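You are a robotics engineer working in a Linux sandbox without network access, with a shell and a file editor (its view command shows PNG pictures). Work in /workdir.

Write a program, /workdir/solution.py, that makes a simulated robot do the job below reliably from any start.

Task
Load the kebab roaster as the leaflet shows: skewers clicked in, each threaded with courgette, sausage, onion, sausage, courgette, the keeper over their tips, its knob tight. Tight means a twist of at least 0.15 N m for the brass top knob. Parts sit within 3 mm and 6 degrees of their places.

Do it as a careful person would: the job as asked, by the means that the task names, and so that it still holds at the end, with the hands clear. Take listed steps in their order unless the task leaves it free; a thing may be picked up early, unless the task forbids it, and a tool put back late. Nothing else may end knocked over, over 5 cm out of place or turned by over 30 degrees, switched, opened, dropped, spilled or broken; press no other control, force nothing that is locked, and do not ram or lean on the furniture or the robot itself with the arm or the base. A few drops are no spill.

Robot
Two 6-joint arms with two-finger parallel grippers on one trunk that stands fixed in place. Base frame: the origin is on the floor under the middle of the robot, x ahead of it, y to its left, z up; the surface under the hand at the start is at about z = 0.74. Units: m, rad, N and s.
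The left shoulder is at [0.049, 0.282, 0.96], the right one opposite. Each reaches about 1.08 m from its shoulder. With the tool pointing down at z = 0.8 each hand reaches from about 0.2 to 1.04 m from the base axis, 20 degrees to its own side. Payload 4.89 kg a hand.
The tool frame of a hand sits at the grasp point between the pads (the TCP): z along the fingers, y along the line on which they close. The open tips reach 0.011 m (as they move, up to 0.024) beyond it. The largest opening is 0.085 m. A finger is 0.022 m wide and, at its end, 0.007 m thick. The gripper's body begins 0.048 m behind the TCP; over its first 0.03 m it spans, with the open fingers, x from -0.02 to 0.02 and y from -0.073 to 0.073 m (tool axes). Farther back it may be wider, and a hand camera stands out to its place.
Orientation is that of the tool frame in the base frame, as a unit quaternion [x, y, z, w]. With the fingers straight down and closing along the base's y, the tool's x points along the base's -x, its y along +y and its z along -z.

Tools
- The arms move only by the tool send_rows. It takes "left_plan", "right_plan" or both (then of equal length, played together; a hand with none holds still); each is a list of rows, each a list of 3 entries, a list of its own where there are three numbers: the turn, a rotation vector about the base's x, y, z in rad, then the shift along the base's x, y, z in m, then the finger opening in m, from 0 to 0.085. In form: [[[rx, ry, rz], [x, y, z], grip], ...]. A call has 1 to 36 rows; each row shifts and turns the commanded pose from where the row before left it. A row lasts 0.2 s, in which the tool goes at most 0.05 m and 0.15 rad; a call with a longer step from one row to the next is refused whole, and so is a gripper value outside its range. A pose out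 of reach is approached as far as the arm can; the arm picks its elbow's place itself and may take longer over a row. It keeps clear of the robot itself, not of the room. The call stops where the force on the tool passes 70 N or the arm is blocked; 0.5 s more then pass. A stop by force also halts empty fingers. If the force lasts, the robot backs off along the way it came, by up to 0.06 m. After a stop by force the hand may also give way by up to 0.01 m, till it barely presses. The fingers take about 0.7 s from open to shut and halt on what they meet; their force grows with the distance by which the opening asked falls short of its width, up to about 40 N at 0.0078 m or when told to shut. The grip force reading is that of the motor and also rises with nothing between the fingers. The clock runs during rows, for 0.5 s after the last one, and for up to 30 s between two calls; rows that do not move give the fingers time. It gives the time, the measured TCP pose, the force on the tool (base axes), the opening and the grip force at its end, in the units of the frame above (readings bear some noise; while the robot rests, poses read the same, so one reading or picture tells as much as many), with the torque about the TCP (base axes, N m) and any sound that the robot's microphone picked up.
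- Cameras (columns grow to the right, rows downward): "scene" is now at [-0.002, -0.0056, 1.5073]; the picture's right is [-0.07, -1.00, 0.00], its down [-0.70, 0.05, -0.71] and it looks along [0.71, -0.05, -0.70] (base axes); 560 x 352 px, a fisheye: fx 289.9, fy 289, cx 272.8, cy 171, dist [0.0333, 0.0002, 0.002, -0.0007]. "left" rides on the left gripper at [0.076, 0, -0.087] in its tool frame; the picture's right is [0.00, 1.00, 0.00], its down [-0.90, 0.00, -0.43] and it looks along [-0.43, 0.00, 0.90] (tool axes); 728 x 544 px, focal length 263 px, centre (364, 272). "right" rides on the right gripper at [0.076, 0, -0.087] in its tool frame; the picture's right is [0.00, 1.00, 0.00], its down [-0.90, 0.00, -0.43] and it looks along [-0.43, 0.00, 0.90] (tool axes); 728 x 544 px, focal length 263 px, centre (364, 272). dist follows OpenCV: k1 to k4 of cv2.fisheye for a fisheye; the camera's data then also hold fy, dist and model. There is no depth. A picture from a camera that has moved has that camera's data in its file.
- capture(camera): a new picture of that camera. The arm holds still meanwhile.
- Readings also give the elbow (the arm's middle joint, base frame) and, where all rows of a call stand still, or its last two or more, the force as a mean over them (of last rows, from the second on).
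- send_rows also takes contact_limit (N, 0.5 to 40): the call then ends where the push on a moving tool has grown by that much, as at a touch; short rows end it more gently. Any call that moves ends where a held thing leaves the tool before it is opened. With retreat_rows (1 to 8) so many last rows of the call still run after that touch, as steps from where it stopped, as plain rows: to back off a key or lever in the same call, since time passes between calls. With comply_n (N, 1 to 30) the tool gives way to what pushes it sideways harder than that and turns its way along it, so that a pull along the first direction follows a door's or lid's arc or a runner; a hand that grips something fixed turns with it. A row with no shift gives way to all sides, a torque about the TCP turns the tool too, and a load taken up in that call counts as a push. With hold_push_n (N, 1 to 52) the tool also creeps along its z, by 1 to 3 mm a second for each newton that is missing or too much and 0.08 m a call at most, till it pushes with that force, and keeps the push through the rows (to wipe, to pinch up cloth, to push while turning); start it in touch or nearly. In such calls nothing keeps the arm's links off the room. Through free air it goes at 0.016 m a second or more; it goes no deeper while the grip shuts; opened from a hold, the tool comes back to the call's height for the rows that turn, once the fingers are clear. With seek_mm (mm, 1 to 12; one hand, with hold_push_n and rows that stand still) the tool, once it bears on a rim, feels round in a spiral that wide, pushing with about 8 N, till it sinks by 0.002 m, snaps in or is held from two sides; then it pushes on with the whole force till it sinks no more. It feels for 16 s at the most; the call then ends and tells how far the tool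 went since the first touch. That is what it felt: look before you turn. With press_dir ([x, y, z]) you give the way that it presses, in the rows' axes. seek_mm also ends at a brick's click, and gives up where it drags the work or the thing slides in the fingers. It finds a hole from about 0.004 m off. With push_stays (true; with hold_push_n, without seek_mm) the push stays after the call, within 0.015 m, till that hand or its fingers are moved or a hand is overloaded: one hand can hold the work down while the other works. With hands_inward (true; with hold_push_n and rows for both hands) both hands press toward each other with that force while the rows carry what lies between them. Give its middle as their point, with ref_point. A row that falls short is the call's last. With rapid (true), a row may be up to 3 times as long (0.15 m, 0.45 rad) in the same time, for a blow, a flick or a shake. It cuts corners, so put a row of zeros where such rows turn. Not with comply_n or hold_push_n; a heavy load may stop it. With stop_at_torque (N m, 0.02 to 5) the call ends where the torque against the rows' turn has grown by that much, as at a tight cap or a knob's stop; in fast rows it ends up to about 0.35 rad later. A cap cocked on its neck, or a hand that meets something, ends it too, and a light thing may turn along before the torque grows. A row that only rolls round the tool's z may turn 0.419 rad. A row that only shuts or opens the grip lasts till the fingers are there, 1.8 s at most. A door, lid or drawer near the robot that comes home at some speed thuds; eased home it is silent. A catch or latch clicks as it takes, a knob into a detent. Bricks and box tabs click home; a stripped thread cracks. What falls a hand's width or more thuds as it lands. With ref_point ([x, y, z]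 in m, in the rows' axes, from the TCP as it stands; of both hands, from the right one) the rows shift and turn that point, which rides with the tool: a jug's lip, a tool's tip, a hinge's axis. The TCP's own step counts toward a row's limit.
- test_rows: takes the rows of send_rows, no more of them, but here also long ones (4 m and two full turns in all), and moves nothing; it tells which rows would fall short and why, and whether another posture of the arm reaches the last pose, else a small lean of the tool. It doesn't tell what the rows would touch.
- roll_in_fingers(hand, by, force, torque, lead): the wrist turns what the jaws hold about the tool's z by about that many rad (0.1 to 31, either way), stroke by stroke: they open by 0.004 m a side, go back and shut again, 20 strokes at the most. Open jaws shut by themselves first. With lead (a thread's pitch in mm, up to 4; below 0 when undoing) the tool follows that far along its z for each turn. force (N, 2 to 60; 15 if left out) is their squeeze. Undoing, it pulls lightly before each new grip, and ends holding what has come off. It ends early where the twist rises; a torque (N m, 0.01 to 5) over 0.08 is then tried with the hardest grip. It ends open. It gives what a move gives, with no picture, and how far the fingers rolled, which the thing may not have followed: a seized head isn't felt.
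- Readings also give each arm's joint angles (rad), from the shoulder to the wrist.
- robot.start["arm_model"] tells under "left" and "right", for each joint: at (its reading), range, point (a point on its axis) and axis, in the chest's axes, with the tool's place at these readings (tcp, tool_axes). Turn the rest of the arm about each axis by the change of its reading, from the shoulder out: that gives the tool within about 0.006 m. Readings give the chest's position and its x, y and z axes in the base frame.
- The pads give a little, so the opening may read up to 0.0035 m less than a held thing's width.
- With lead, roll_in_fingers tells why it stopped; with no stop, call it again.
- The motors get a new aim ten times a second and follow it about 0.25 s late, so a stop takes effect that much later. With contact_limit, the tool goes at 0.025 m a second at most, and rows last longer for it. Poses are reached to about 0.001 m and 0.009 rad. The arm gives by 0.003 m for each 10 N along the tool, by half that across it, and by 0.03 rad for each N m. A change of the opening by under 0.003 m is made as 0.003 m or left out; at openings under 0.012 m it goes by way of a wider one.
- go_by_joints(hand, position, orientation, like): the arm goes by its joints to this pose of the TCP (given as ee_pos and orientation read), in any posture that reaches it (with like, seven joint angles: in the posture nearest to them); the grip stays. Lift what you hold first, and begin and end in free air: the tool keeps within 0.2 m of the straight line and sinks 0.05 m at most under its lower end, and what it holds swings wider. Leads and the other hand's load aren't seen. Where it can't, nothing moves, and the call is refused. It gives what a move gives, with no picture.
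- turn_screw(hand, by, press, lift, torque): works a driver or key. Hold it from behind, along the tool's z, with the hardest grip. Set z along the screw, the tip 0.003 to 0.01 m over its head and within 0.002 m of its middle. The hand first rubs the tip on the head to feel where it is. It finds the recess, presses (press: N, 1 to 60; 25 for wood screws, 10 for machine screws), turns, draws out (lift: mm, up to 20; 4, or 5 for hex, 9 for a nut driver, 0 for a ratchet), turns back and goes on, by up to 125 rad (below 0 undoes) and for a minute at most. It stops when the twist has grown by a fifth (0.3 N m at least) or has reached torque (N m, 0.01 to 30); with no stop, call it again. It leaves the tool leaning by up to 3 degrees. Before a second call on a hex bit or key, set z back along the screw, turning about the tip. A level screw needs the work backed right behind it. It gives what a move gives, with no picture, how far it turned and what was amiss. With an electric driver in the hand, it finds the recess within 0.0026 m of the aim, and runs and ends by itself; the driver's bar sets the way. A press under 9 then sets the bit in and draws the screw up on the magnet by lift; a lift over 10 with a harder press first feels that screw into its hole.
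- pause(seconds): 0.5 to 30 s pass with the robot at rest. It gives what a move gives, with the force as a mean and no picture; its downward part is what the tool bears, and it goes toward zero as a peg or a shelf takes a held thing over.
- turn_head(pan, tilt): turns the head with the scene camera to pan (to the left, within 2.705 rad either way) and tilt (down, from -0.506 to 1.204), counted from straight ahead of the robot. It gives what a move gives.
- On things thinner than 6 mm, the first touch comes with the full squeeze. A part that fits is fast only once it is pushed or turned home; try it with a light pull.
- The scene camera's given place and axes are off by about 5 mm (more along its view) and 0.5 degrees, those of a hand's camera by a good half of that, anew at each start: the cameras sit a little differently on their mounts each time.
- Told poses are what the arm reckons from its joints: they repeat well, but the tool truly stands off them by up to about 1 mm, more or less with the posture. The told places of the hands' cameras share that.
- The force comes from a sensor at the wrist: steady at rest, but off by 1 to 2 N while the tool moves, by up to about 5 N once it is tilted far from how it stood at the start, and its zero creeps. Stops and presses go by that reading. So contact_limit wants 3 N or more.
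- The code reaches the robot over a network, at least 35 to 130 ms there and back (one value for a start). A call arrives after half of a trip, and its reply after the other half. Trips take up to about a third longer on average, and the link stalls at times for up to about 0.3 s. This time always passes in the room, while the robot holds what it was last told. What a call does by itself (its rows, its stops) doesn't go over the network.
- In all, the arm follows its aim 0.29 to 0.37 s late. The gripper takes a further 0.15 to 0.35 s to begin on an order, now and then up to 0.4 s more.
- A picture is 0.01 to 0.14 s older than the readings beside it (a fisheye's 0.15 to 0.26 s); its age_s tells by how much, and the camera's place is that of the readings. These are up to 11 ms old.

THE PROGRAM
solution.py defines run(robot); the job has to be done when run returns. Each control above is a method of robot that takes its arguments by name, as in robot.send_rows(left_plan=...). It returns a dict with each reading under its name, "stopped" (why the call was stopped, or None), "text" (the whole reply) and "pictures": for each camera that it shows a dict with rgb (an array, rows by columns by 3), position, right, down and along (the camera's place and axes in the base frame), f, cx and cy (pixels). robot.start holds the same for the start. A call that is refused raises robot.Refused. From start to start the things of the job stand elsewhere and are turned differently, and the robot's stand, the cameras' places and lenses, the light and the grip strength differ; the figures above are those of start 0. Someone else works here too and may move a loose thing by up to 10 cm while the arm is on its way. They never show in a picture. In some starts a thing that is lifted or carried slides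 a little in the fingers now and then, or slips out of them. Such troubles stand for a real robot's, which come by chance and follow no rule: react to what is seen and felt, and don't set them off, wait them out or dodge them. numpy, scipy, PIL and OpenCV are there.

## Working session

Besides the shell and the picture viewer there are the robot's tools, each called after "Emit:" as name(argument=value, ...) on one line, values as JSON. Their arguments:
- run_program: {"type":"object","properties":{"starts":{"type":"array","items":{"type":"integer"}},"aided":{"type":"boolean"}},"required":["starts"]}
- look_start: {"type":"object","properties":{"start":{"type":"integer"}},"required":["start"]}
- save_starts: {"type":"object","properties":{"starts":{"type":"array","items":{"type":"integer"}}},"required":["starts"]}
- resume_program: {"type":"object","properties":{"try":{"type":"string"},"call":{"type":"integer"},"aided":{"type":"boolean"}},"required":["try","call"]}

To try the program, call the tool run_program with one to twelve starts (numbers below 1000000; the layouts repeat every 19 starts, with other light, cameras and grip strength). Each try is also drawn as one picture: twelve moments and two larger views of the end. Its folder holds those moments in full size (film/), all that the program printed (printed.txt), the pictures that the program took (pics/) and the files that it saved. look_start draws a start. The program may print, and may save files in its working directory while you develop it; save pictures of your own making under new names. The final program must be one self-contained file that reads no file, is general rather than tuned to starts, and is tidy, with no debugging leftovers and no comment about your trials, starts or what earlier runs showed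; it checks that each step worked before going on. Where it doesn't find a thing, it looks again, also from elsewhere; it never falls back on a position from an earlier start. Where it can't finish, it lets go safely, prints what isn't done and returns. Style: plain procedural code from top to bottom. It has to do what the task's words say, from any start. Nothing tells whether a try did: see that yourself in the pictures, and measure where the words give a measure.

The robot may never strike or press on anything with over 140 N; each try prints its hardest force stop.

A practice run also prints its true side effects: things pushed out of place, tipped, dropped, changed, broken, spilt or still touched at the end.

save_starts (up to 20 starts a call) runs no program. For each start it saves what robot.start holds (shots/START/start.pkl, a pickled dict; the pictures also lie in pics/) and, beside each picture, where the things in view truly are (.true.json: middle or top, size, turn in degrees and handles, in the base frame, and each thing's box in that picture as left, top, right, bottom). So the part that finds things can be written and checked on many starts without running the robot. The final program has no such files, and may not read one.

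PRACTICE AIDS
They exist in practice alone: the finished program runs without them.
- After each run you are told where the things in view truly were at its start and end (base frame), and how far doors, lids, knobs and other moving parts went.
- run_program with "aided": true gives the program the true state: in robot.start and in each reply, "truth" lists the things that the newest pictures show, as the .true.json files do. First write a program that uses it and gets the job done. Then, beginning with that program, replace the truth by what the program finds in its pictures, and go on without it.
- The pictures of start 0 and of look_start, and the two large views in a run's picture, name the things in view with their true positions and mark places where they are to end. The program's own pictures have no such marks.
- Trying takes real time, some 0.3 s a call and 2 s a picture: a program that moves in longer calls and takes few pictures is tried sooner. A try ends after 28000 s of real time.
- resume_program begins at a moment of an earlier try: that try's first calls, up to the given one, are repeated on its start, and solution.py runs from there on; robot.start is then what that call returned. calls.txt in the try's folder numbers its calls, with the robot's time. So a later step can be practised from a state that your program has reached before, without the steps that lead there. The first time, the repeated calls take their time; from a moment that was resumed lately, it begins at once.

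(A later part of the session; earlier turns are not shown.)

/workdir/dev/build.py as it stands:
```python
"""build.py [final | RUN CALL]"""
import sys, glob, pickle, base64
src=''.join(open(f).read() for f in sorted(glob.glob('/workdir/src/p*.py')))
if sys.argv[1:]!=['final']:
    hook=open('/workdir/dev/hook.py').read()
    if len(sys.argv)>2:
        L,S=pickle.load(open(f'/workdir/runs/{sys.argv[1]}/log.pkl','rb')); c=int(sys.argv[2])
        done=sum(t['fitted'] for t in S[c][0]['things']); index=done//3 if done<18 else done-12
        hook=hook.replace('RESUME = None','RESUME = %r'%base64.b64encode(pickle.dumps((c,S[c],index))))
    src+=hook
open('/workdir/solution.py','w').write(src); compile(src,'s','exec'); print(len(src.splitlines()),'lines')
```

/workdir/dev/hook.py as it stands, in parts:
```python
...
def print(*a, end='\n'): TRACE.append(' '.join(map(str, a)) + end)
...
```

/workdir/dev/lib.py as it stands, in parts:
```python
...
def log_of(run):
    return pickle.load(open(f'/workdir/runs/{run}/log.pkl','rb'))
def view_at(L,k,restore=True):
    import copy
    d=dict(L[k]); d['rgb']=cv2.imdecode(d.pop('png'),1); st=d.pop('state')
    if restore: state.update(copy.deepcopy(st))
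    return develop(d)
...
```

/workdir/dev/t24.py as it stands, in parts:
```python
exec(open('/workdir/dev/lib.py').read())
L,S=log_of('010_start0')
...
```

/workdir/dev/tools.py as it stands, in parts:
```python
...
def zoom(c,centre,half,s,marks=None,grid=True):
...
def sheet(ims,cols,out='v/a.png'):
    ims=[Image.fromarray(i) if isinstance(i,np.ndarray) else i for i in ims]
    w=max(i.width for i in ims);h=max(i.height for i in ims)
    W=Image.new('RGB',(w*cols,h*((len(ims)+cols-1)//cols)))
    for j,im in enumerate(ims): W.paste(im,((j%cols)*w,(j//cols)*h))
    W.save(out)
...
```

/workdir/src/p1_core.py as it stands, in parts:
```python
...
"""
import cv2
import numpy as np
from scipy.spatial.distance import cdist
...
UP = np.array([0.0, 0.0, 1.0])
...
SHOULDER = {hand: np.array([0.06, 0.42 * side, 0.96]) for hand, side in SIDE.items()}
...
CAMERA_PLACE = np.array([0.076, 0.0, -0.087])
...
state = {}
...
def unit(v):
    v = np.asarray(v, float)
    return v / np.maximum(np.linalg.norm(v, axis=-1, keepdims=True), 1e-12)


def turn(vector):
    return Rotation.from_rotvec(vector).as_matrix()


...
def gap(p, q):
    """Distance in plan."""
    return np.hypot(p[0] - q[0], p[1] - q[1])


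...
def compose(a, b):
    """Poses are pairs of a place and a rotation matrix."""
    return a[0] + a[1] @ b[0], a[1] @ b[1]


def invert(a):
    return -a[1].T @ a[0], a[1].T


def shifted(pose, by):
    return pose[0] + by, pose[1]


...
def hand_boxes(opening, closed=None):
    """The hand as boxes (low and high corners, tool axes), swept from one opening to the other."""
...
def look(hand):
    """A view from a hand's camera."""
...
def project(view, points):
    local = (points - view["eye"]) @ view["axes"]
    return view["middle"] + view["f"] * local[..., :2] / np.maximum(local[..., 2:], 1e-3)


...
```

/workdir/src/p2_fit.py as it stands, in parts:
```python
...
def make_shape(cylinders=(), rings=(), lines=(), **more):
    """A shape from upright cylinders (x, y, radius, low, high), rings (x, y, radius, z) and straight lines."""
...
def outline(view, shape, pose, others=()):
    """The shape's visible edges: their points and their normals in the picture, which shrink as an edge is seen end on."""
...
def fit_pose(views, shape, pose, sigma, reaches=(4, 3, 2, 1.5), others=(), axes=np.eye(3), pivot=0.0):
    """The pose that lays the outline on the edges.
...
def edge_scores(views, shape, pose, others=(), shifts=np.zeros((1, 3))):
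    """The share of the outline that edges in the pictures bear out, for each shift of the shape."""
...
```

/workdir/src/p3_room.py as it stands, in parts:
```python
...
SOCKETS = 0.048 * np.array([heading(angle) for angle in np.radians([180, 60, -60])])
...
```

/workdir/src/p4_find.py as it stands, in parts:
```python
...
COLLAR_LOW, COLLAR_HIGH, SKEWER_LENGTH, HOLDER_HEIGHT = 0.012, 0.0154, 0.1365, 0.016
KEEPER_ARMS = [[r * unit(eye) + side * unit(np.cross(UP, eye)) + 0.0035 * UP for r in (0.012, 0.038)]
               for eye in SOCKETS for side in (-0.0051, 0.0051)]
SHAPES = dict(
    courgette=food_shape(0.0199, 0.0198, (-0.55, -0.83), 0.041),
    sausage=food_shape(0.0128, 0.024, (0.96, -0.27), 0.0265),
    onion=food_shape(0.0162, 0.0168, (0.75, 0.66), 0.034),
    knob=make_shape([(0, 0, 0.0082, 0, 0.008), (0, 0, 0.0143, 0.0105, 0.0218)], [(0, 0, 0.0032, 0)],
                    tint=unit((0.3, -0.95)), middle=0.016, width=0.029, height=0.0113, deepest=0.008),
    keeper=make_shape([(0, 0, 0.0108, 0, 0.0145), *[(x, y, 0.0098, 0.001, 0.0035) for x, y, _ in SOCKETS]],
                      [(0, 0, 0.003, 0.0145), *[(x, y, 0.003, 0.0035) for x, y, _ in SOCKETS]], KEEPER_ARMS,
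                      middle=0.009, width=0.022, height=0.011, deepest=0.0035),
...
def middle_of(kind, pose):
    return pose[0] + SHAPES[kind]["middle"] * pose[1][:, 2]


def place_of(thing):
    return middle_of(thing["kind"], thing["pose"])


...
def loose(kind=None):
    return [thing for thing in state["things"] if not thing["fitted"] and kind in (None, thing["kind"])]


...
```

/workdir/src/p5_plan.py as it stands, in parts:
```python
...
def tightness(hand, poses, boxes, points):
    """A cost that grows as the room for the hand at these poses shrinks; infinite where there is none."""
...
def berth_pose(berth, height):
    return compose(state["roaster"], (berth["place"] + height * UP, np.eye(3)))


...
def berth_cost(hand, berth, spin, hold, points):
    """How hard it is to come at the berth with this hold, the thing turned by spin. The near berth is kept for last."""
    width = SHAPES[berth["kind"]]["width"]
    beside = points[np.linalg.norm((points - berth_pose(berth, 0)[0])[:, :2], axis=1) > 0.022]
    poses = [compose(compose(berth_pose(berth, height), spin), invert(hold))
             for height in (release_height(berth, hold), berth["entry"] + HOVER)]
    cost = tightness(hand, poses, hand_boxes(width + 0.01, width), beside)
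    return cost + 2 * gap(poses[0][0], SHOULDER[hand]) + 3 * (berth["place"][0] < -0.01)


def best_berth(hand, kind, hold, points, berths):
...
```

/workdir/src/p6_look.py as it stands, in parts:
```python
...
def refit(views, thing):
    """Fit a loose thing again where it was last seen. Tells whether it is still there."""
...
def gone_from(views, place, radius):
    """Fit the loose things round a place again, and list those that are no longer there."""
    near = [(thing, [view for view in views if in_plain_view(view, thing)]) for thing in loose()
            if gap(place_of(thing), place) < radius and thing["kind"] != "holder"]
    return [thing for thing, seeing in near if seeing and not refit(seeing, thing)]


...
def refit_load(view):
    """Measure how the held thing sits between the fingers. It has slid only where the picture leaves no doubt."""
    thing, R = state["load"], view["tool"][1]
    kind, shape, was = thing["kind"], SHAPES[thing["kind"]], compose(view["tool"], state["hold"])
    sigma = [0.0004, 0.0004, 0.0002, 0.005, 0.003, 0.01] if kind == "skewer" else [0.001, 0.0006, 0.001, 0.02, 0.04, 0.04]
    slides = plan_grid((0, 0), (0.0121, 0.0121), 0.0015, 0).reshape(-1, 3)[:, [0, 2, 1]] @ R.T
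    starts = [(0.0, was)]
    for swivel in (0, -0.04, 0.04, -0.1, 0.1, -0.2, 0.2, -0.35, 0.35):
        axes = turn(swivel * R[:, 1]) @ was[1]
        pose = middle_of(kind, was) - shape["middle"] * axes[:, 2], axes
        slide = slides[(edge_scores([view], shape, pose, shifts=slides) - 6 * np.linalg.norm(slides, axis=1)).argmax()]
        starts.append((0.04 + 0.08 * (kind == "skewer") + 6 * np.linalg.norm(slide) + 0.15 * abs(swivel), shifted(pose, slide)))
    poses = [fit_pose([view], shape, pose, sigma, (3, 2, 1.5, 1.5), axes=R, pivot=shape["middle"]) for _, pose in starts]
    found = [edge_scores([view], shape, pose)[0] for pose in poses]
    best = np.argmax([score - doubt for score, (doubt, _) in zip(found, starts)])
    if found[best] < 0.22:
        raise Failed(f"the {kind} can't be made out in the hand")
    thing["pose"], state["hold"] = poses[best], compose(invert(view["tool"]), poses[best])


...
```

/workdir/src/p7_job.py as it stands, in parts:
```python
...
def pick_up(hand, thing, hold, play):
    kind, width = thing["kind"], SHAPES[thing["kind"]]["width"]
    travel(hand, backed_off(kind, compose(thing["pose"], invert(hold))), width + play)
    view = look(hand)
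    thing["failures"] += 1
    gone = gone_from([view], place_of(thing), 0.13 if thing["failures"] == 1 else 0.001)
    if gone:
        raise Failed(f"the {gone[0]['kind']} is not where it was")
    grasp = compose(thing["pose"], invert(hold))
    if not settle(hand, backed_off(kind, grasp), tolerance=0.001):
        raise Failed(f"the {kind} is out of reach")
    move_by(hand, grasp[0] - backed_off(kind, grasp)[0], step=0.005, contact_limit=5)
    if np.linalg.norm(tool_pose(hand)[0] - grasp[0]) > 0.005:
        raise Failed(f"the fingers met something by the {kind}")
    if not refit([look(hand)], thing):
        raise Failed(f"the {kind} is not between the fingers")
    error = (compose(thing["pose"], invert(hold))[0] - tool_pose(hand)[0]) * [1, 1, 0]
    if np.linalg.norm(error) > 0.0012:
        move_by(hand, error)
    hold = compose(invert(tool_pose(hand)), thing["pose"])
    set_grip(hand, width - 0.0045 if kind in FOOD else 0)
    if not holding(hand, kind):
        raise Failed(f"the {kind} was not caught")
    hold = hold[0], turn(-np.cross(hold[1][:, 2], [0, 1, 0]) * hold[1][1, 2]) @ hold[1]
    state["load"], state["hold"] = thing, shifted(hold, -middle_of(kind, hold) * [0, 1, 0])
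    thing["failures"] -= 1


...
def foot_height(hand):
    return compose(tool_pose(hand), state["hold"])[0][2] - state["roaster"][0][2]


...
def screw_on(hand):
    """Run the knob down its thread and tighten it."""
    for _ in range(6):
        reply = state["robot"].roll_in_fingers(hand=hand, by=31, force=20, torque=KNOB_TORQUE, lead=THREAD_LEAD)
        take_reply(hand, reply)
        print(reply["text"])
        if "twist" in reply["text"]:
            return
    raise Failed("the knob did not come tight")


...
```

```bash
cd /workdir && cut -c1-230 runs/011_start0/trace.txt | sed 's/the force on the tool changed by as much as was asked.*\[\]/TOUCH/' | head -230
```

```text
[ 39    70s v15]   found  missing {}
[ 39    70s v15] roaster [ 0.7798 -0.0697  0.7517] offset [ 0.4 -0.1  0. ]
[ 39    70s v15] CARRY skewer 3 cpu 30
[ 39    70s v15]  pick right (0.8352 -0.2202 0.8517 yaw -0 lean 0) tilt 0 play 0.02
[ 47   111s v17]  held open 0.0048 grip 36.0 F [-0.2 -0.5 -0.6]
[ 50   115s v18]    load edge 0.50 slid [-0.  0. -0.] turned [ 0. -0.  0.] | roaster 0.91 [-0.2  0.4]
[ 54   121s v18]  lowered (0.8041 -0.1113 0.8610 yaw -45 lean 0) foot 0.0129 F [-0.2 -0.1  1.7]
   [ 55] send_rows {'hold_push_n': 50, 'press_dir': [0, 0, -1]} None ['heard: snap']  z 0.8555 F [-8.4, -3.9, 49.1]
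   [ 56] send_rows {'hold_push_n': 2, 'press_dir': [0, 0, -1]} None []  z 0.8557 F [1.4, -1.9, 3.9]
[ 60   130s v19]  in place skewer True 0.63
[ 60   130s v19] CARRY skewer 2 cpu 33
[ 60   130s v19]  pick left (0.7699 0.0805 0.8521 yaw 0 lean 0) tilt 0 play 0.02
[ 64   141s v20]    refit skewer [0.766 0.08  0.852] True edge 0.32 moved [-3.6 -0.3  0. ]
[ 67   146s v21]    refit skewer [0.77  0.081 0.852] True edge 0.53 moved [ 3.7  0.3 -0. ]
[ 69   148s v21]  held open 0.0048 grip 36.8 F [-0.5  0.1  0.5]
Trying again: the skewer can't be made out in the hand.
[ 72   153s v22] RECOVER
[ 72   153s v22]  set down
[ 75   157s v23]    load edge 0.48 slid [ 0.2 -0.1  0. ] turned [-0.   0.1  0. ] | roaster 0.82 [-0.1 -0.6]
[ 79   163s v23]  lowered (0.7691 0.0796 0.8528 yaw 0 lean 0) foot 0.0041 F [-0.3 -0.1 -0.1]
[ 87   178s v26]   found [] missing {}
[ 87   178s v26] CARRY skewer 2 cpu 35
[ 87   178s v26]  pick left (0.7693 0.0804 0.8521 yaw -0 lean 0) tilt 0 play 0.02
[ 89   183s v27]    refit skewer [0.771 0.08  0.852] True edge 0.34 moved [ 1.6 -0.8  0. ]
[ 95   192s v28]  held open 0.0048 grip 36.4 F [-0.1  0.1  0.6]
[ 98   196s v29]    load edge 0.43 slid [-0.1 -0.1 -0. ] turned [-0. -0.  0.] | roaster 0.82 [-0.  0.]
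[104   204s v29]  lowered (0.8028 -0.0291 0.8615 yaw 45 lean 1) foot 0.0126 F [0.  0.6 1.2]
   [105] send_rows {'hold_push_n': 50, 'press_dir': [0, 0, -1]} None ['heard: snap']  z 0.8550 F [-5.4, 6.6, 49.7]
   [106] send_rows {'hold_push_n': 2, 'press_dir': [0, 0, -1]} None []  z 0.8553 F [2.1, 2.1, 2.8]
[110   211s v30]  in place skewer True 0.49
[110   211s v30] CARRY skewer 1 cpu 37
[110   211s v30]  pick left (0.8349 0.0812 0.8519 yaw -0 lean 0) tilt 0 play 0.02
[118   224s v32]  held open 0.0048 grip 36.4 F [-0.1  0.2  1. ]
[121   228s v33]    load edge 0.45 slid [ 0. -0. -0.] turned [-0.  0. -0.] | roaster 0.74 [-0.   0.3]
[125   234s v33]  lowered (0.7327 -0.0699 0.8608 yaw -0 lean 1) foot 0.0132 F [0.4 0.1 1.8]
   [126] send_rows {'hold_push_n': 50, 'press_dir': [0, 0, -1]} None ['heard: snap']  z 0.8550 F [-8.7, 6.4, 49.4]
   [127] send_rows {'hold_push_n': 2, 'press_dir': [0, 0, -1]} None []  z 0.8553 F [1.3, 0.0, 3.2]
[131   243s v34]  in place skewer True 0.51
[131   243s v34] CARRY courgette 3 cpu 39
[138   256s v37]  inspected courgette [ 0.5624 -0.0138  0.7574] tilt 24
[144   269s v40]  inspected courgette [0.6394 0.3684 0.7592] tilt 28
[150   281s v43]   lost courgette [0.5665 0.2329 0.7592]
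Trying again: the courgette is not where it was.
[150   281s v43] RECOVER
[157   293s v46]   found [] missing {'courgette': 1}
[163   306s v49]   found [('courgette', [0.553, 0.181, 0.75], 1)] missing {}
[163   306s v49] CARRY courgette 3 cpu 46
[163   306s v49]  pick right (0.5531 0.1811 0.7650 yaw -0 lean 1) tilt 1 play 0.02
[171   328s v51]  held open 0.0396 grip 9.9 F [-0.1  0.8  0. ]
[174   333s v52]    load edge 0.71 slid [-0.2 -0.  -0.4] turned [-0.  -0.8 -0. ] | roaster 0.77 [0.3 0.1]
[179   342s v52]  lowered (0.8033 -0.1107 0.8599 yaw -46 lean 0) foot 0.0831 F [ 0.5  0.8 -1. ]
[183   346s v53]  in place courgette True 0.35
[183   346s v53] CARRY courgette 2 cpu 53
[183   346s v53]  pick right (0.7128 0.0912 0.7768 yaw 0 lean 0) tilt 0 play 0.02
[190   361s v55]  held open 0.0396 grip 10.1 F [-0.1  0.8 -0.7]
[193   365s v56]    load edge 0.69 slid [ 0.2  0.1 -0.5] turned [0.1 0.  0. ] | roaster 0.76 [-0.4 -0.5]
[199   375s v56]  lowered (0.8045 -0.0286 0.8595 yaw 44 lean 0) foot 0.0828 F [ 0.1  1.1 -0.7]
[203   379s v57]  in place courgette True 0.35
[203   379s v57] CARRY courgette 1 cpu 58
[203   379s v57]  pick left (0.6656 0.1995 0.7767 yaw -0 lean 0) tilt 0 play 0.02
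[212   403s v59]  held open 0.0399 grip 12.3 F [ 0.6 -0.1  1.5]
[215   408s v60]    load edge 0.62 slid [ 0.3 -0.1 -0.8] turned [0.1 0.2 0. ] | roaster 0.73 [0.5 0.5]
[220   417s v60]  lowered (0.7326 -0.0701 0.8598 yaw 1 lean 1) foot 0.0833 F [ 0.2 -0.1  0.6]
[224   420s v61]  in place courgette True 0.38
[224   420s v61] CARRY sausage 3 cpu 67
[232   439s v64]  inspected sausage [ 0.5599 -0.1771  0.7569] tilt 30
[238   451s v67]  inspected sausage [ 0.5598 -0.4901  0.7565] tilt 32
[244   462s v70]  inspected sausage [ 0.5441 -0.3034  0.7523] tilt 89
[244   462s v70]  pick right (0.5918 -0.2626 0.7793 yaw 0 lean 0) tilt 0 play 0.02
[250   476s v72]  held open 0.0252 grip 10.0 F [-0.1  0.8 -0.2]
[253   480s v73]    load edge 0.58 slid [-0.6  0.1  0.9] turned [-0.   0.2  0. ] | roaster 0.93 [0. 0.]
[257   488s v73]  lowered (0.8044 -0.1117 0.8594 yaw -46 lean 0) foot 0.0791 F [ 0.4  0.4 -1. ]
[261   492s v74]  in place sausage True 0.49
[261   492s v74] CARRY sausage 2 cpu 74
[261   492s v74]  pick right (0.7798 -0.4211 0.7787 yaw 0 lean 0) tilt 0 play 0.02
[269   507s v76]  held open 0.0249 grip 10.5 F [ 0.3  0.8 -0.9]
[272   512s v77]    load edge 0.56 slid [-0.3  0.   0.9] turned [ 0.1 -2.2  0. ] | roaster 0.89 [-0.1 -0.4]
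[278   522s v77]  lowered (0.8047 -0.0274 0.8583 yaw 44 lean 2) foot 0.0795 F [ 0.3  0.8 -0.8]
[282   526s v78]  in place sausage True 0.29
[282   526s v78] CARRY sausage 1 cpu 77
[282   526s v78]  pick right (0.5525 -0.1767 0.7696 yaw -5 lean 29) tilt 29 play 0.02
[291   546s v80]  held open 0.0252 grip 11.1 F [-0.7  0.7  0.2]
[294   551s v81]    load edge 0.49 slid [-0.4  0.   0.5] turned [-0.  -0.1 -0. ] | roaster 0.82 [0.2 0.2]
[298   559s v81]  lowered (0.7335 -0.0700 0.8585 yaw -1 lean 1) foot 0.0798 F [ 0.3  1.  -1.4]
[302   563s v82]  in place sausage True 0.36
[302   563s v82] CARRY onion 3 cpu 85
[309   576s v85]  inspected onion [ 0.5651 -0.0755  0.7548] tilt 30
[309   576s v85]  pick right (0.6334 0.1101 0.7782 yaw 0 lean 0) tilt 0 play 0.02
[319   594s v87]  held open 0.0339 grip 15.9 F [ 0.7  1.1 -1.2]
[322   599s v88]    load edge 0.68 slid [-0.3  0.   0.4] turned [ 0.1  0.3 -0. ] | roaster 0.92 [-0.2  0.2]
[325   606s v88]  lowered (0.8032 -0.1112 0.8597 yaw -46 lean 1) foot 0.0814 F [ 0.4  0.6 -1.2]
[329   609s v89]  in place onion True 0.53
[329   609s v89] CARRY onion 2 cpu 91
[329   609s v89]  pick right (0.8667 -0.2779 0.7777 yaw -15 lean 0) tilt 0 play 0.02
[336   620s v91]  held open 0.0336 grip 15.4 F [ 0.5  0.8 -0.9]
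[339   625s v92]    load edge 0.62 slid [ 0.   0.  -0.3] turned [ 0.1  0.4 -0. ] | roaster 0.86 [-0.2 -0.8]
[343   633s v92]  lowered (0.8032 -0.0299 0.8600 yaw 45 lean 0) foot 0.0817 F [ 0.4  0.4 -1.2]
[347   636s v93]  in place onion True 0.42
[347   636s v93] CARRY onion 1 cpu 93
[347   636s v93]  pick right (0.5560 -0.0752 0.7703 yaw -0 lean 30) tilt 30 play 0.011
[354   649s v95]  held open 0.0333 grip 14.2 F [-0.5  1.1  0.4]
[357   654s v96]    load edge 0.60 slid [ 0.1 -0.  -0.3] turned [-0.7  0.3  0.1] | roaster 0.79 [0.4 0.3]
[362   662s v96]  lowered (0.7324 -0.0697 0.8586 yaw -0 lean 1) foot 0.0815 F [ 0.6  0.3 -1.3]
[366   666s v97]  in place onion True 0.54
[366   666s v97] CARRY sausage 3 cpu 96
[366   666s v97]  pick right (0.7797 -0.1890 0.7781 yaw 90 lean 0) tilt 0 play 0.02
[374   681s v99]  held open 0.0252 grip 10.4 F [ 0.6  0.1 -0.7]
[377   688s v100]    load edge 0.57 slid [-0.4  0.2  0.6] turned [0.2 0.3 0. ] | roaster 0.90 [-0.1  0.5]
[382   696s v100]  lowered (0.8028 -0.1102 0.8677 yaw -45 lean 1) foot 0.0882 F [ 0.8  0.8 -1.7]
[386   700s v101]  in place sausage True 0.66
[386   700s v101] CARRY sausage 2 cpu 99
[386   700s v101]  pick right (0.5509 -0.4894 0.7705 yaw -1 lean 32) tilt 32 play 0.02
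[394   714s v103]  held open 0.0249 grip 10.8 F [ 0.1  0.9 -0.1]
[397   720s v104]    load edge 0.54 slid [-0.5  0.   0.6] turned [-0.1 -1.8 -0. ] | roaster 0.88 [-0.5 -0.7]
[401   728s v104]  lowered (0.8046 -0.0279 0.8685 yaw 45 lean 2) foot 0.0882 F [0.7 1.3 0.1]
[405   732s v105]  in place sausage True 0.58
[405   732s v105] CARRY sausage 1 cpu 102
[405   732s v105]  pick right (0.5578 -0.3063 0.7680 yaw -8 lean 40) tilt 90 play 0.02
[408   759s v106]    refit sausage [ 0.543 -0.303  0.752] True edge 0.45 moved [-1.3  1.3  0. ]
[413   765s v107]  held open 0.0243 grip 9.9 F [ 1.9 -0.3 -2.4]
[413   765s v107]  set down
[416   771s v108]    load edge 0.57 slid [-0.4  0.   0.6] turned [-0.1  0.4  0.4]
[426   789s v111]  inspected sausage [0.6368 0.0154 0.7635] tilt 0
[426   789s v111] CARRY sausage 1 cpu 125
[426   789s v111]  pick right (0.6368 0.0155 0.7780 yaw 30 lean 0) tilt 0 play 0.02
[433   806s v113]  held open 0.0252 grip 10.1 F [ 1.5  0.5 -0.6]
[436   810s v114]    load edge 0.49 slid [-0.1  0.1  0.2] turned [ 0.2  0.2 -0. ] | roaster 0.82 [0.6 0.4]
[440   818s v114]  lowered (0.7322 -0.0698 0.8658 yaw 0 lean 0) foot 0.0876 F [ 1.3  0.3 -1. ]
[444   822s v115]  in place sausage True 0.63
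[444   822s v115] CARRY courgette 3 cpu 131
[444   822s v115]  pick right (0.5568 -0.0138 0.7704 yaw -0 lean 24) tilt 24 play 0.02
[452   836s v117]  held open 0.0393 grip 9.4 F [0.4 0.6 0.2]
[455   841s v118]    load edge 0.69 slid [-0.7 -0.   0.8] turned [-0.6 -0.2 -0. ] | roaster 0.90 [-0.2  0.2]
[459   847s v118]  lowered (0.8038 -0.1107 0.8885 yaw -30 lean 1) foot 0.1131 F [1.1 0.1 0.6]
[463   851s v119]  in place courgette True 0.67
[463   851s v119] CARRY courgette 2 cpu 135
[463   851s v119]  pick left (0.6391 0.3739 0.7737 yaw -90 lean 20) tilt 28 play 0.02
[467   864s v120]    refit courgette [0.639 0.37  0.76 ] True edge 0.67 moved [0.3 1.6 0.5]
[473   872s v121]  held open 0.0399 grip 11.5 F [-0.4  0.2  1.1]
[476   880s v122]    load edge 0.66 slid [-0.2  0.2  0.7] turned [0.5 0.5 0.3] | roaster 0.79 [-0.1 -0.5]
   [482] send_rows {'contact_limit': 5} stopped in row 6 (left hand): TOUCH  z 0.8905 F [-0.6, -0.8, 0.0]
[482   889s v122]  lowered (0.8053 -0.0269 0.8916 yaw 76 lean 8) foot 0.1145 F [-0.6 -0.8  0. ]
[486   892s v123]  in place courgette True 0.33
[486   892s v123] CARRY courgette 1 cpu 139
[486   892s v123]  pick left (0.8011 0.1423 0.7764 yaw 60 lean 0) tilt 0 play 0.02
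[492   904s v125]  held open 0.0396 grip 10.8 F [-0.1 -0.8  1.6]
[495   908s v126]    load edge 0.69 slid [ 0.4 -0.  -1.1] turned [-0.3 -0.1 -0. ] | roaster 0.86 [0.2 0.7]
[499   915s v126]  lowered (0.7336 -0.0693 0.8882 yaw 0 lean 1) foot 0.1126 F [-0.2  0.1  2.8]
[503   919s v127]  in place courgette True 0.59
[503   919s v127] CARRY keeper 1 cpu 143
[503   919s v127]  pick left (0.8437 0.2715 0.7809 yaw 3 lean 8) tilt 0 play 0.02
[511   930s v129]  held open 0.0204 grip 39.5 F [ 0.9 -0.4  0.7]
Trying again: the keeper can't be made out in the hand.
[514   935s v130] RECOVER
[514   935s v130]  set down
^^^^^^^^^^^^^^^^^^^^^^^
  File "solution.py", line 1002, in travel
    if lifted[0][2] > start[0][2] + 0.002 and not move(hand, lifted, step=0.025):
                                                  ~~~~^^^^^^^^^^^^^^^^^^^^^^^^^^
  File "solution.py", line 221, in move
    return send(hand, poses[1:], **options)
  File "solution.py", line 210, in send
    if not take_reply(hand, state["robot"].send_rows(**{hand + "_plan": steps[first:first + 36]}, **options)):
                            ~~~~~~~~~~~~~~~~~~~~~~~~^^^^^^^^^^^^^^^^^^^^^^^^^^^^^^^^^^^^^^^^^^^^^^^^^^^^^^^^
  File "solution.py", line 1423, in call
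    if state.get('reply') and state['reply']['time_s'] > T_MAX or LAST.get('mishaps', 0) > MISHAPS: raise SystemError('dev limit')
                                                                                                    ^^^^^^^^^^^^^^^^^^^^^^^^^^^^^^
SystemError: dev limit

[515   935s v130] END cpu 145
```

```bash
cd /workdir && cat > dev/v2.py <<'E'
exec(open('/workdir/dev/lib.py').read())
L,S=log_of('011_start0'); ims=[]
for k,c,h,s in ((22,(364,290),80,4),(130,(364,330),160,2),(20,(364,250),80,4)):
    v=view_at(L,k)
    if state['load']: kind=state['load']['kind']; nominal=compose(v['tool'],state['hold'])
    else:
        th=min(loose('skewer'),key=lambda t:gap(t['pose'][0],v['tool'][0])); kind='skewer'; nominal=th['pose']
    print(k,edge_scores([v],SHAPES[kind],nominal))
    ims.append(zoom(v,c,h,s,grid=False)); ims.append(zoom(v,c,h,s,project(v,outline(v,SHAPES[kind],nominal)[0]),grid=False))
sheet(ims[::2]+ims[1::2],3)
E
python3 dev/v2.py
```

```text
22 [0.0731]
130 [0.1618]
20 [0.2886]
```

View /workdir/v/a.png

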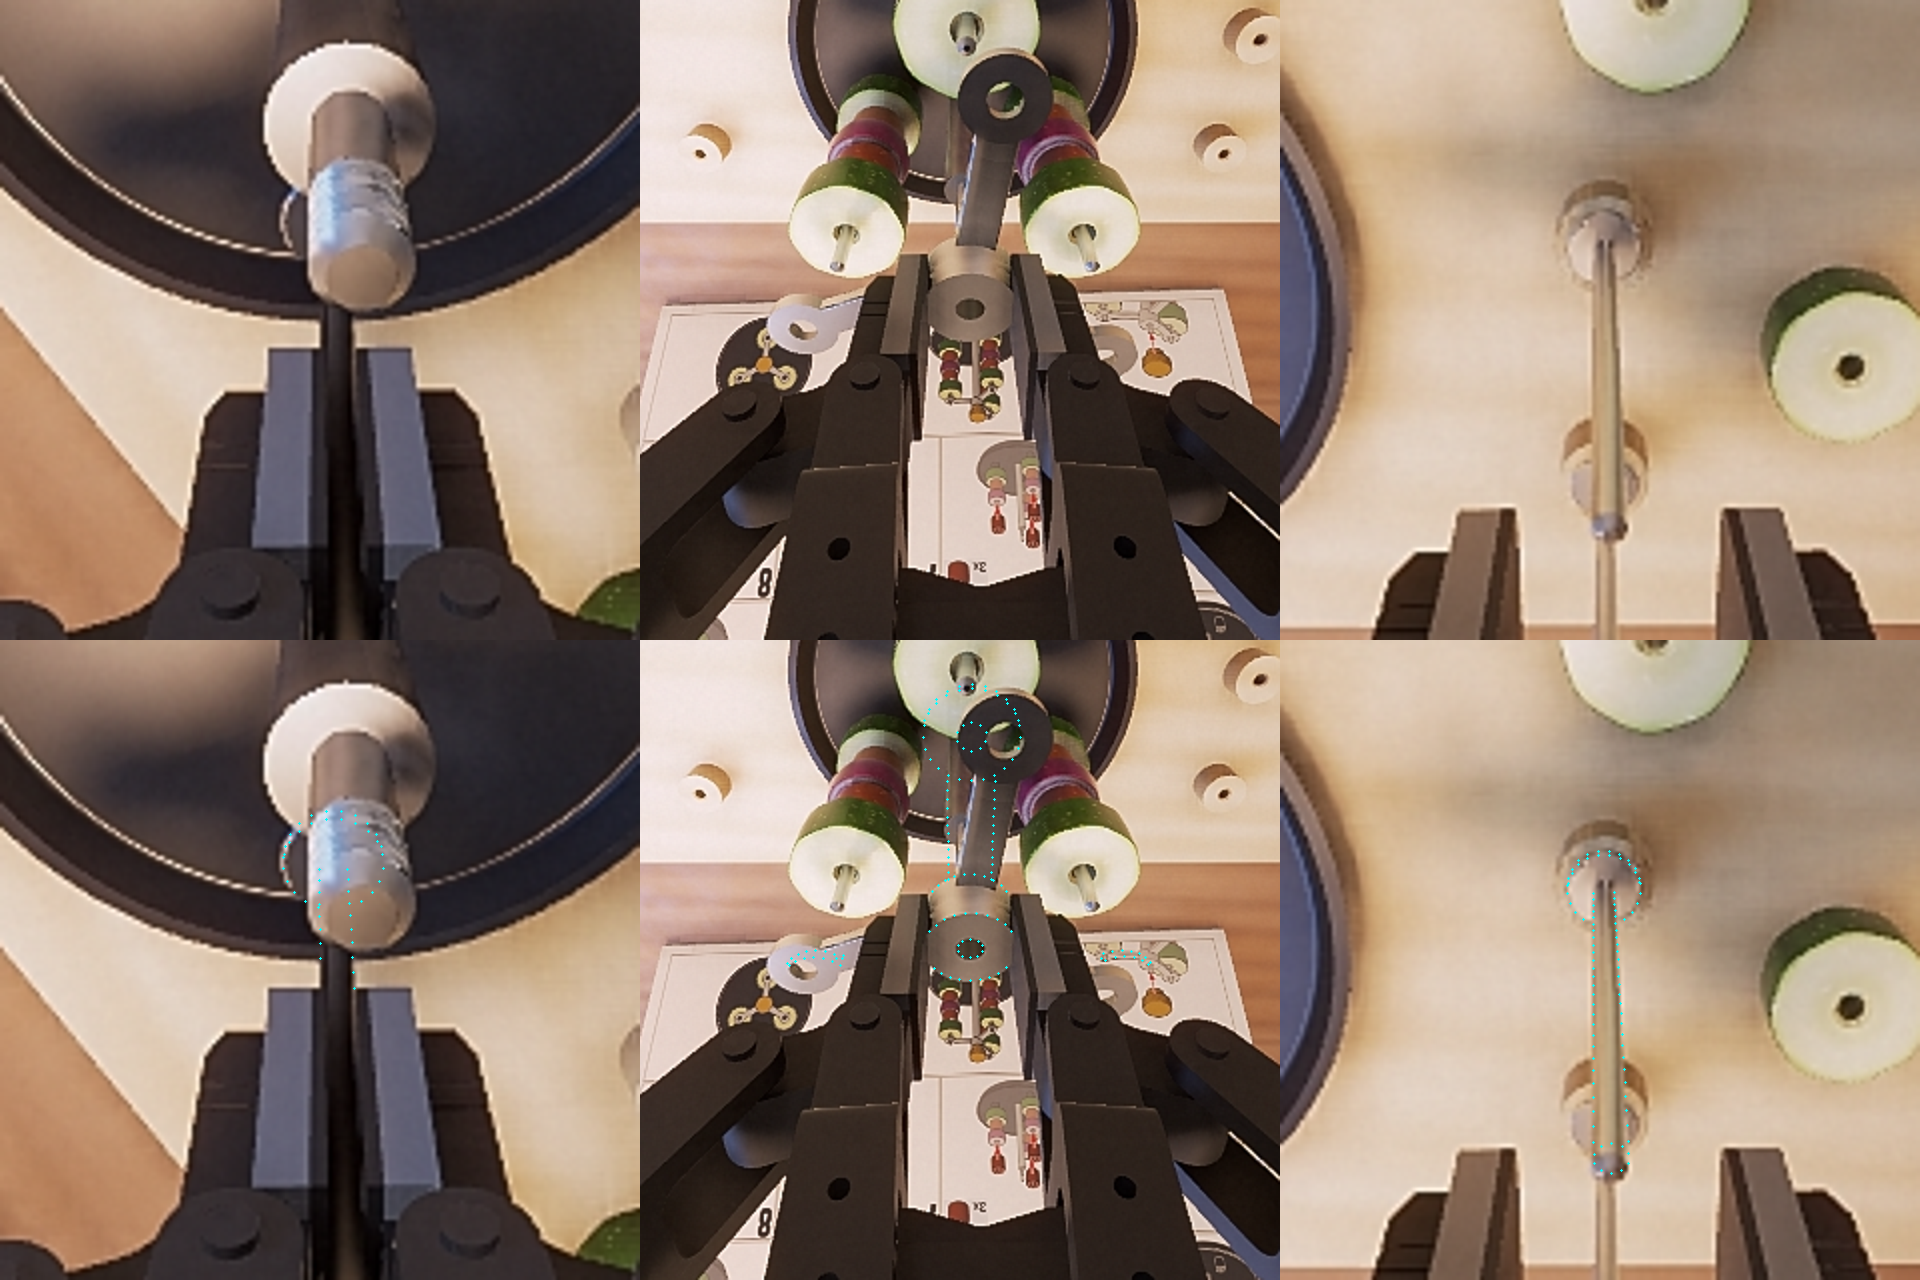

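```bash
cd /workdir && cat > dev/t25.py <<'E'
exec(open('/workdir/dev/lib.py').read())
from scipy.optimize import minimize
L,S=log_of('011_start0')
def mk(d):
    hr,hh,er,eh,ah,aw,R,hole=d
    eyes=SOCKETS/0.048*R
    arms=[[r*unit(e)+side*unit(np.cross(UP,e))+ah*UP for r in (0.012,0.038)] for e in eyes for side in (-aw,aw)]
    return make_shape([(0,0,hr,0,hh),*[(x,y,er,0.0,eh) for x,y,_ in eyes]],[(0,0,hole,hh),*[(x,y,hole,eh) for x,y,_ in eyes]],arms,middle=0.009)
V=[view_at(L,128),view_at(L,129)]; th=loose('keeper')[0]; p0=th['pose']
v=view_at(L,130); p1=compose(v['tool'],state['hold']); p1=compose(p1,(np.zeros(3),turn([0,0,-0.15])))
if edge_scores([v],SHAPES['keeper'],p1)[0]<0.2: p1=compose(p1,(np.zeros(3),turn([0,0,0.3])))
d=np.array([.0108,.0145,.0098,.0035,.0035,.0051,.048,.003])
for it in range(4):
    sh=mk(d)
    p0=fit_pose(V,sh,p0,[.002,.002,0,0,0,.05],(3,2,1.5)); p1=fit_pose([v],sh,p1,[.001,.001,.001,.02,.02,.05],(6,4,3,2,1.5))
    for k in (0,1,2,3,4,5,7):
        c=[]
        for e in np.arange(-.002,.00201,.0002):
            x=d.copy(); x[k]+=e; s=mk(x); c.append((edge_scores(V,s,p0)[0]*2+edge_scores([v],s,p1)[0],x[k]))
        d[k]=max(c)[1]
    print(d,edge_scores(V,mk(d),p0),edge_scores([v],mk(d),p1))
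sh=mk(d)
sheet([zoom(w,(364,300),170,2,project(w,outline(w,sh,p)[0]),grid=False) for w,p in ((V[0],p0),(V[1],p0),(v,p1))],3)
h=compose(invert(v['tool']),p1); print(h[0]-state['hold'][0],np.degrees(Rotation.from_matrix(h[1]@state['hold'][1].T).as_rotvec()))
E
python3 dev/t25.py
```

```text
[0.011  0.0143 0.0096 0.0041 0.0027 0.0051 0.048  0.0038] [0.7059] [0.5918]
[0.011  0.0143 0.0096 0.0041 0.0027 0.0051 0.048  0.0038] [0.7049] [0.6083]
[0.011  0.0143 0.0096 0.0043 0.0029 0.0049 0.048  0.0038] [0.7074] [0.6053]
[0.011  0.0143 0.0096 0.0043 0.0031 0.0049 0.048  0.0038] [0.7136] [0.5999]
[-0.0001  0.     -0.0005] [ 0.8983 -0.4219  8.0162]
```

View /workdir/v/a.png

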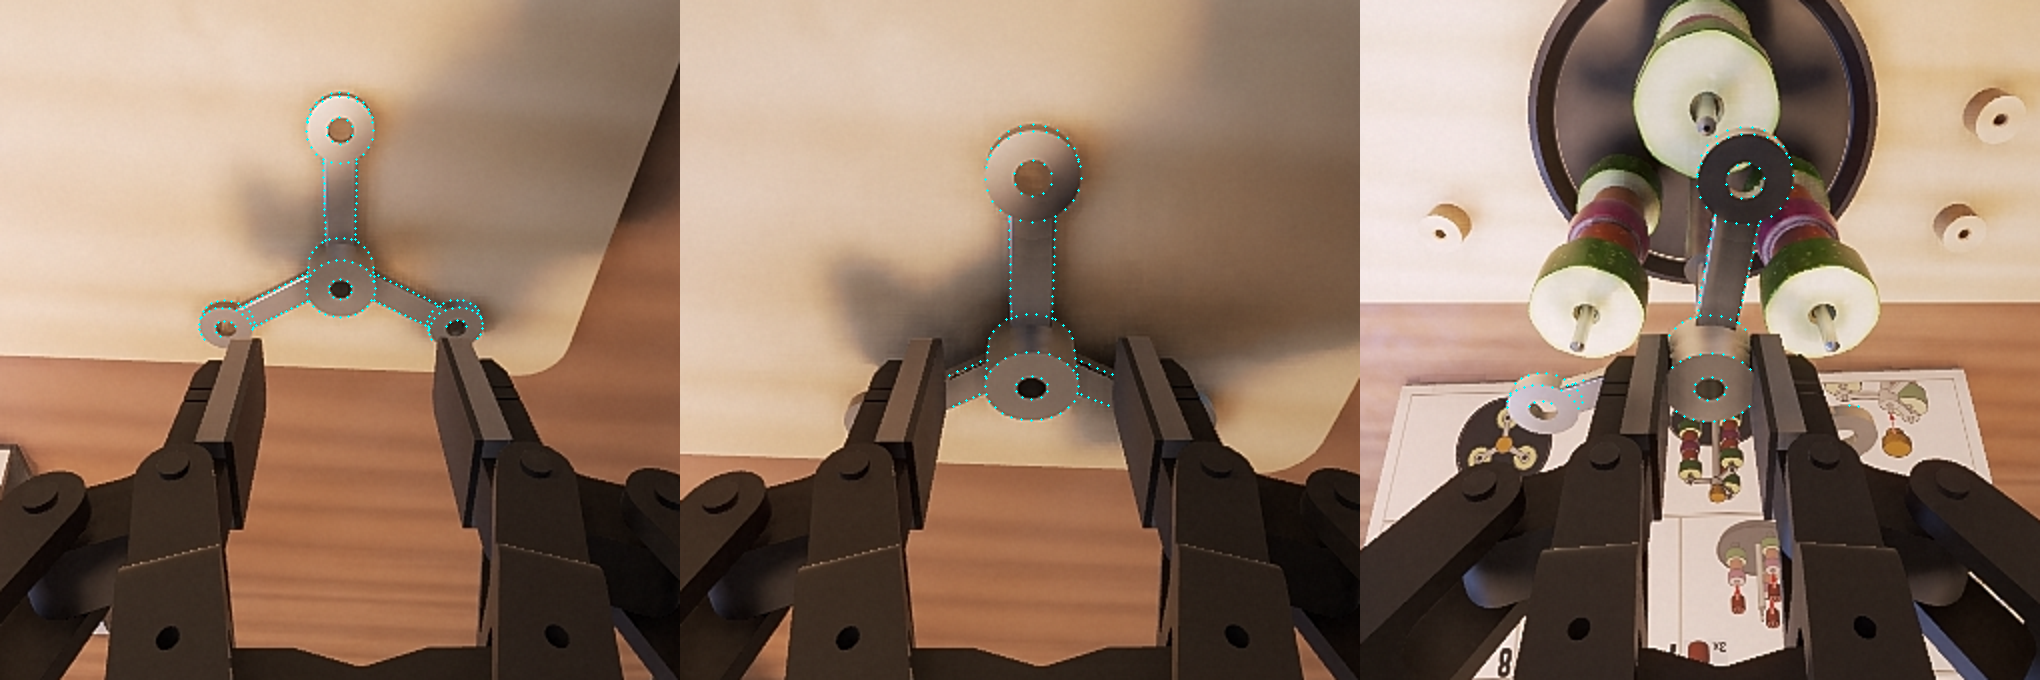

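```bash
cd /workdir && python3 - <<'E'
s=open('src/p4_find.py').read()
s=s.replace('''side * unit(np.cross(UP, eye)) + 0.0035 * UP for r''','''side * unit(np.cross(UP, eye)) + 0.003 * UP for r''').replace('(-0.0051, 0.0051)','(-0.005, 0.005)')
s=s.replace('''    keeper=make_shape([(0, 0, 0.0108, 0, 0.0145), *[(x, y, 0.0098, 0.001, 0.0035) for x, y, _ in SOCKETS]],
                      [(0, 0, 0.003, 0.0145), *[(x, y, 0.003, 0.0035) for x, y, _ in SOCKETS]], KEEPER_ARMS,''',
'''    keeper=make_shape([(0, 0, 0.011, 0, 0.0143), *[(x, y, 0.0096, 0, 0.0042) for x, y, _ in SOCKETS]],
                      [(0, 0, 0.0031, 0.0143), *[(x, y, 0.0038, 0.0042) for x, y, _ in SOCKETS]], KEEPER_ARMS,''')
open('src/p4_find.py','w').write(s)

s=open('src/p5_plan.py').read()
s=s.replace('''    cost = tightness(hand, poses, hand_boxes(width + 0.01, width), beside)
    return cost + 2 * gap(poses[0][0], SHOULDER[hand]) + 3 * (berth["place"][0] < -0.01)''',
'''    cost = tightness(hand, poses, hand_boxes(width + 0.01, width), beside)
    sight = np.linspace(compose(poses[1], (CAMERA_PLACE, np.eye(3)))[0], berth_pose(berth, 0)[0], 12)[:8]
    behind_post = np.linalg.norm((sight - state["roaster"][0])[:, :2], axis=1).min() < 0.017
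    return cost + 2 * gap(poses[0][0], SHOULDER[hand]) + 4 * behind_post + 3 * (berth["place"][0] < -0.01)''')
open('src/p5_plan.py','w').write(s)

s=open('src/p6_look.py').read()
a=s.index('    starts = [(0.0, was)]'); b=s.index('    poses = [fit_pose([view], shape, pose, sigma')
s=s[:a]+'''    starts = [(0.0, was)]
    swivels = [angle * R[:, 1] for angle in (0, -0.04, 0.04, -0.1, 0.1, -0.2, 0.2, -0.35, 0.35)]
    for swivel, spin in product(swivels, np.linspace(-0.36, 0.36, 13) if kind == "keeper" else [0]):
        axes = turn(swivel) @ was[1] @ turn(spin * UP)
        pose = middle_of(kind, was) - shape["middle"] * axes[:, 2], axes
        merits = edge_scores([view], shape, pose, shifts=slides) - 6 * np.linalg.norm(slides, axis=1)
        slide = slides[merits.argmax()]
        doubt = 0.04 + 0.08 * (kind == "skewer") + 6 * np.linalg.norm(slide) + 0.15 * np.linalg.norm(swivel)
        starts.append((doubt, shifted(pose, slide)))
'''+s[b:]
open('src/p6_look.py','w').write(s)
s=open('src/p1_core.py').read()
s=s.replace('import cv2\n','from itertools import product\n\nimport cv2\n',1)
open('src/p1_core.py','w').write(s)

s=open('src/p7_job.py').read()
s=s.replace('''    gone = gone_from([view], place_of(thing), 0.13 if thing["failures"] == 1 else 0.001)
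    if gone:
''','''    gone = gone_from([view], place_of(thing), 0.13)
    if gone and thing["failures"] == 1:
''')
s=s.replace('''    if not refit([look(hand)], thing):
''','''    if not refit([look(hand)], thing) and thing["failures"] <= 2:
''')
s=s.replace('''        print(reply["text"])
''','''        print(" ", reply["text"], foot_height(hand))
''')
open('src/p7_job.py','w').write(s)
E
cat > dev/t24.py <<'E'
exec(open('/workdir/dev/lib.py').read())
L,S=log_of('011_start0')
for k in (130,):
    t=time.time(); v=view_at(L,k); m=state['hold']; refit_load(v); h=state['hold']; print(k,(h[0]-m[0])*1000,np.degrees(Rotation.from_matrix(h[1] @ m[1].T).as_rotvec()),time.time()-t)
E
python3 dev/t24.py; python3 dev/build.py 011_start0 503; sed -n '500,505p' runs/011_start0/calls.txt | cut -c1-150
```

```text
130 [-0.1607 -0.0269 -0.4434] [ 0.9804 -0.4507  8.0429] 1.4585750102996826
1497 lines
500 916.4 s send_rows
501 917.6 s send_rows
502 918.7 s send_rows
503 918.7 s capture
504 920.4 s send_rows
505 924.1 s send_rows
```

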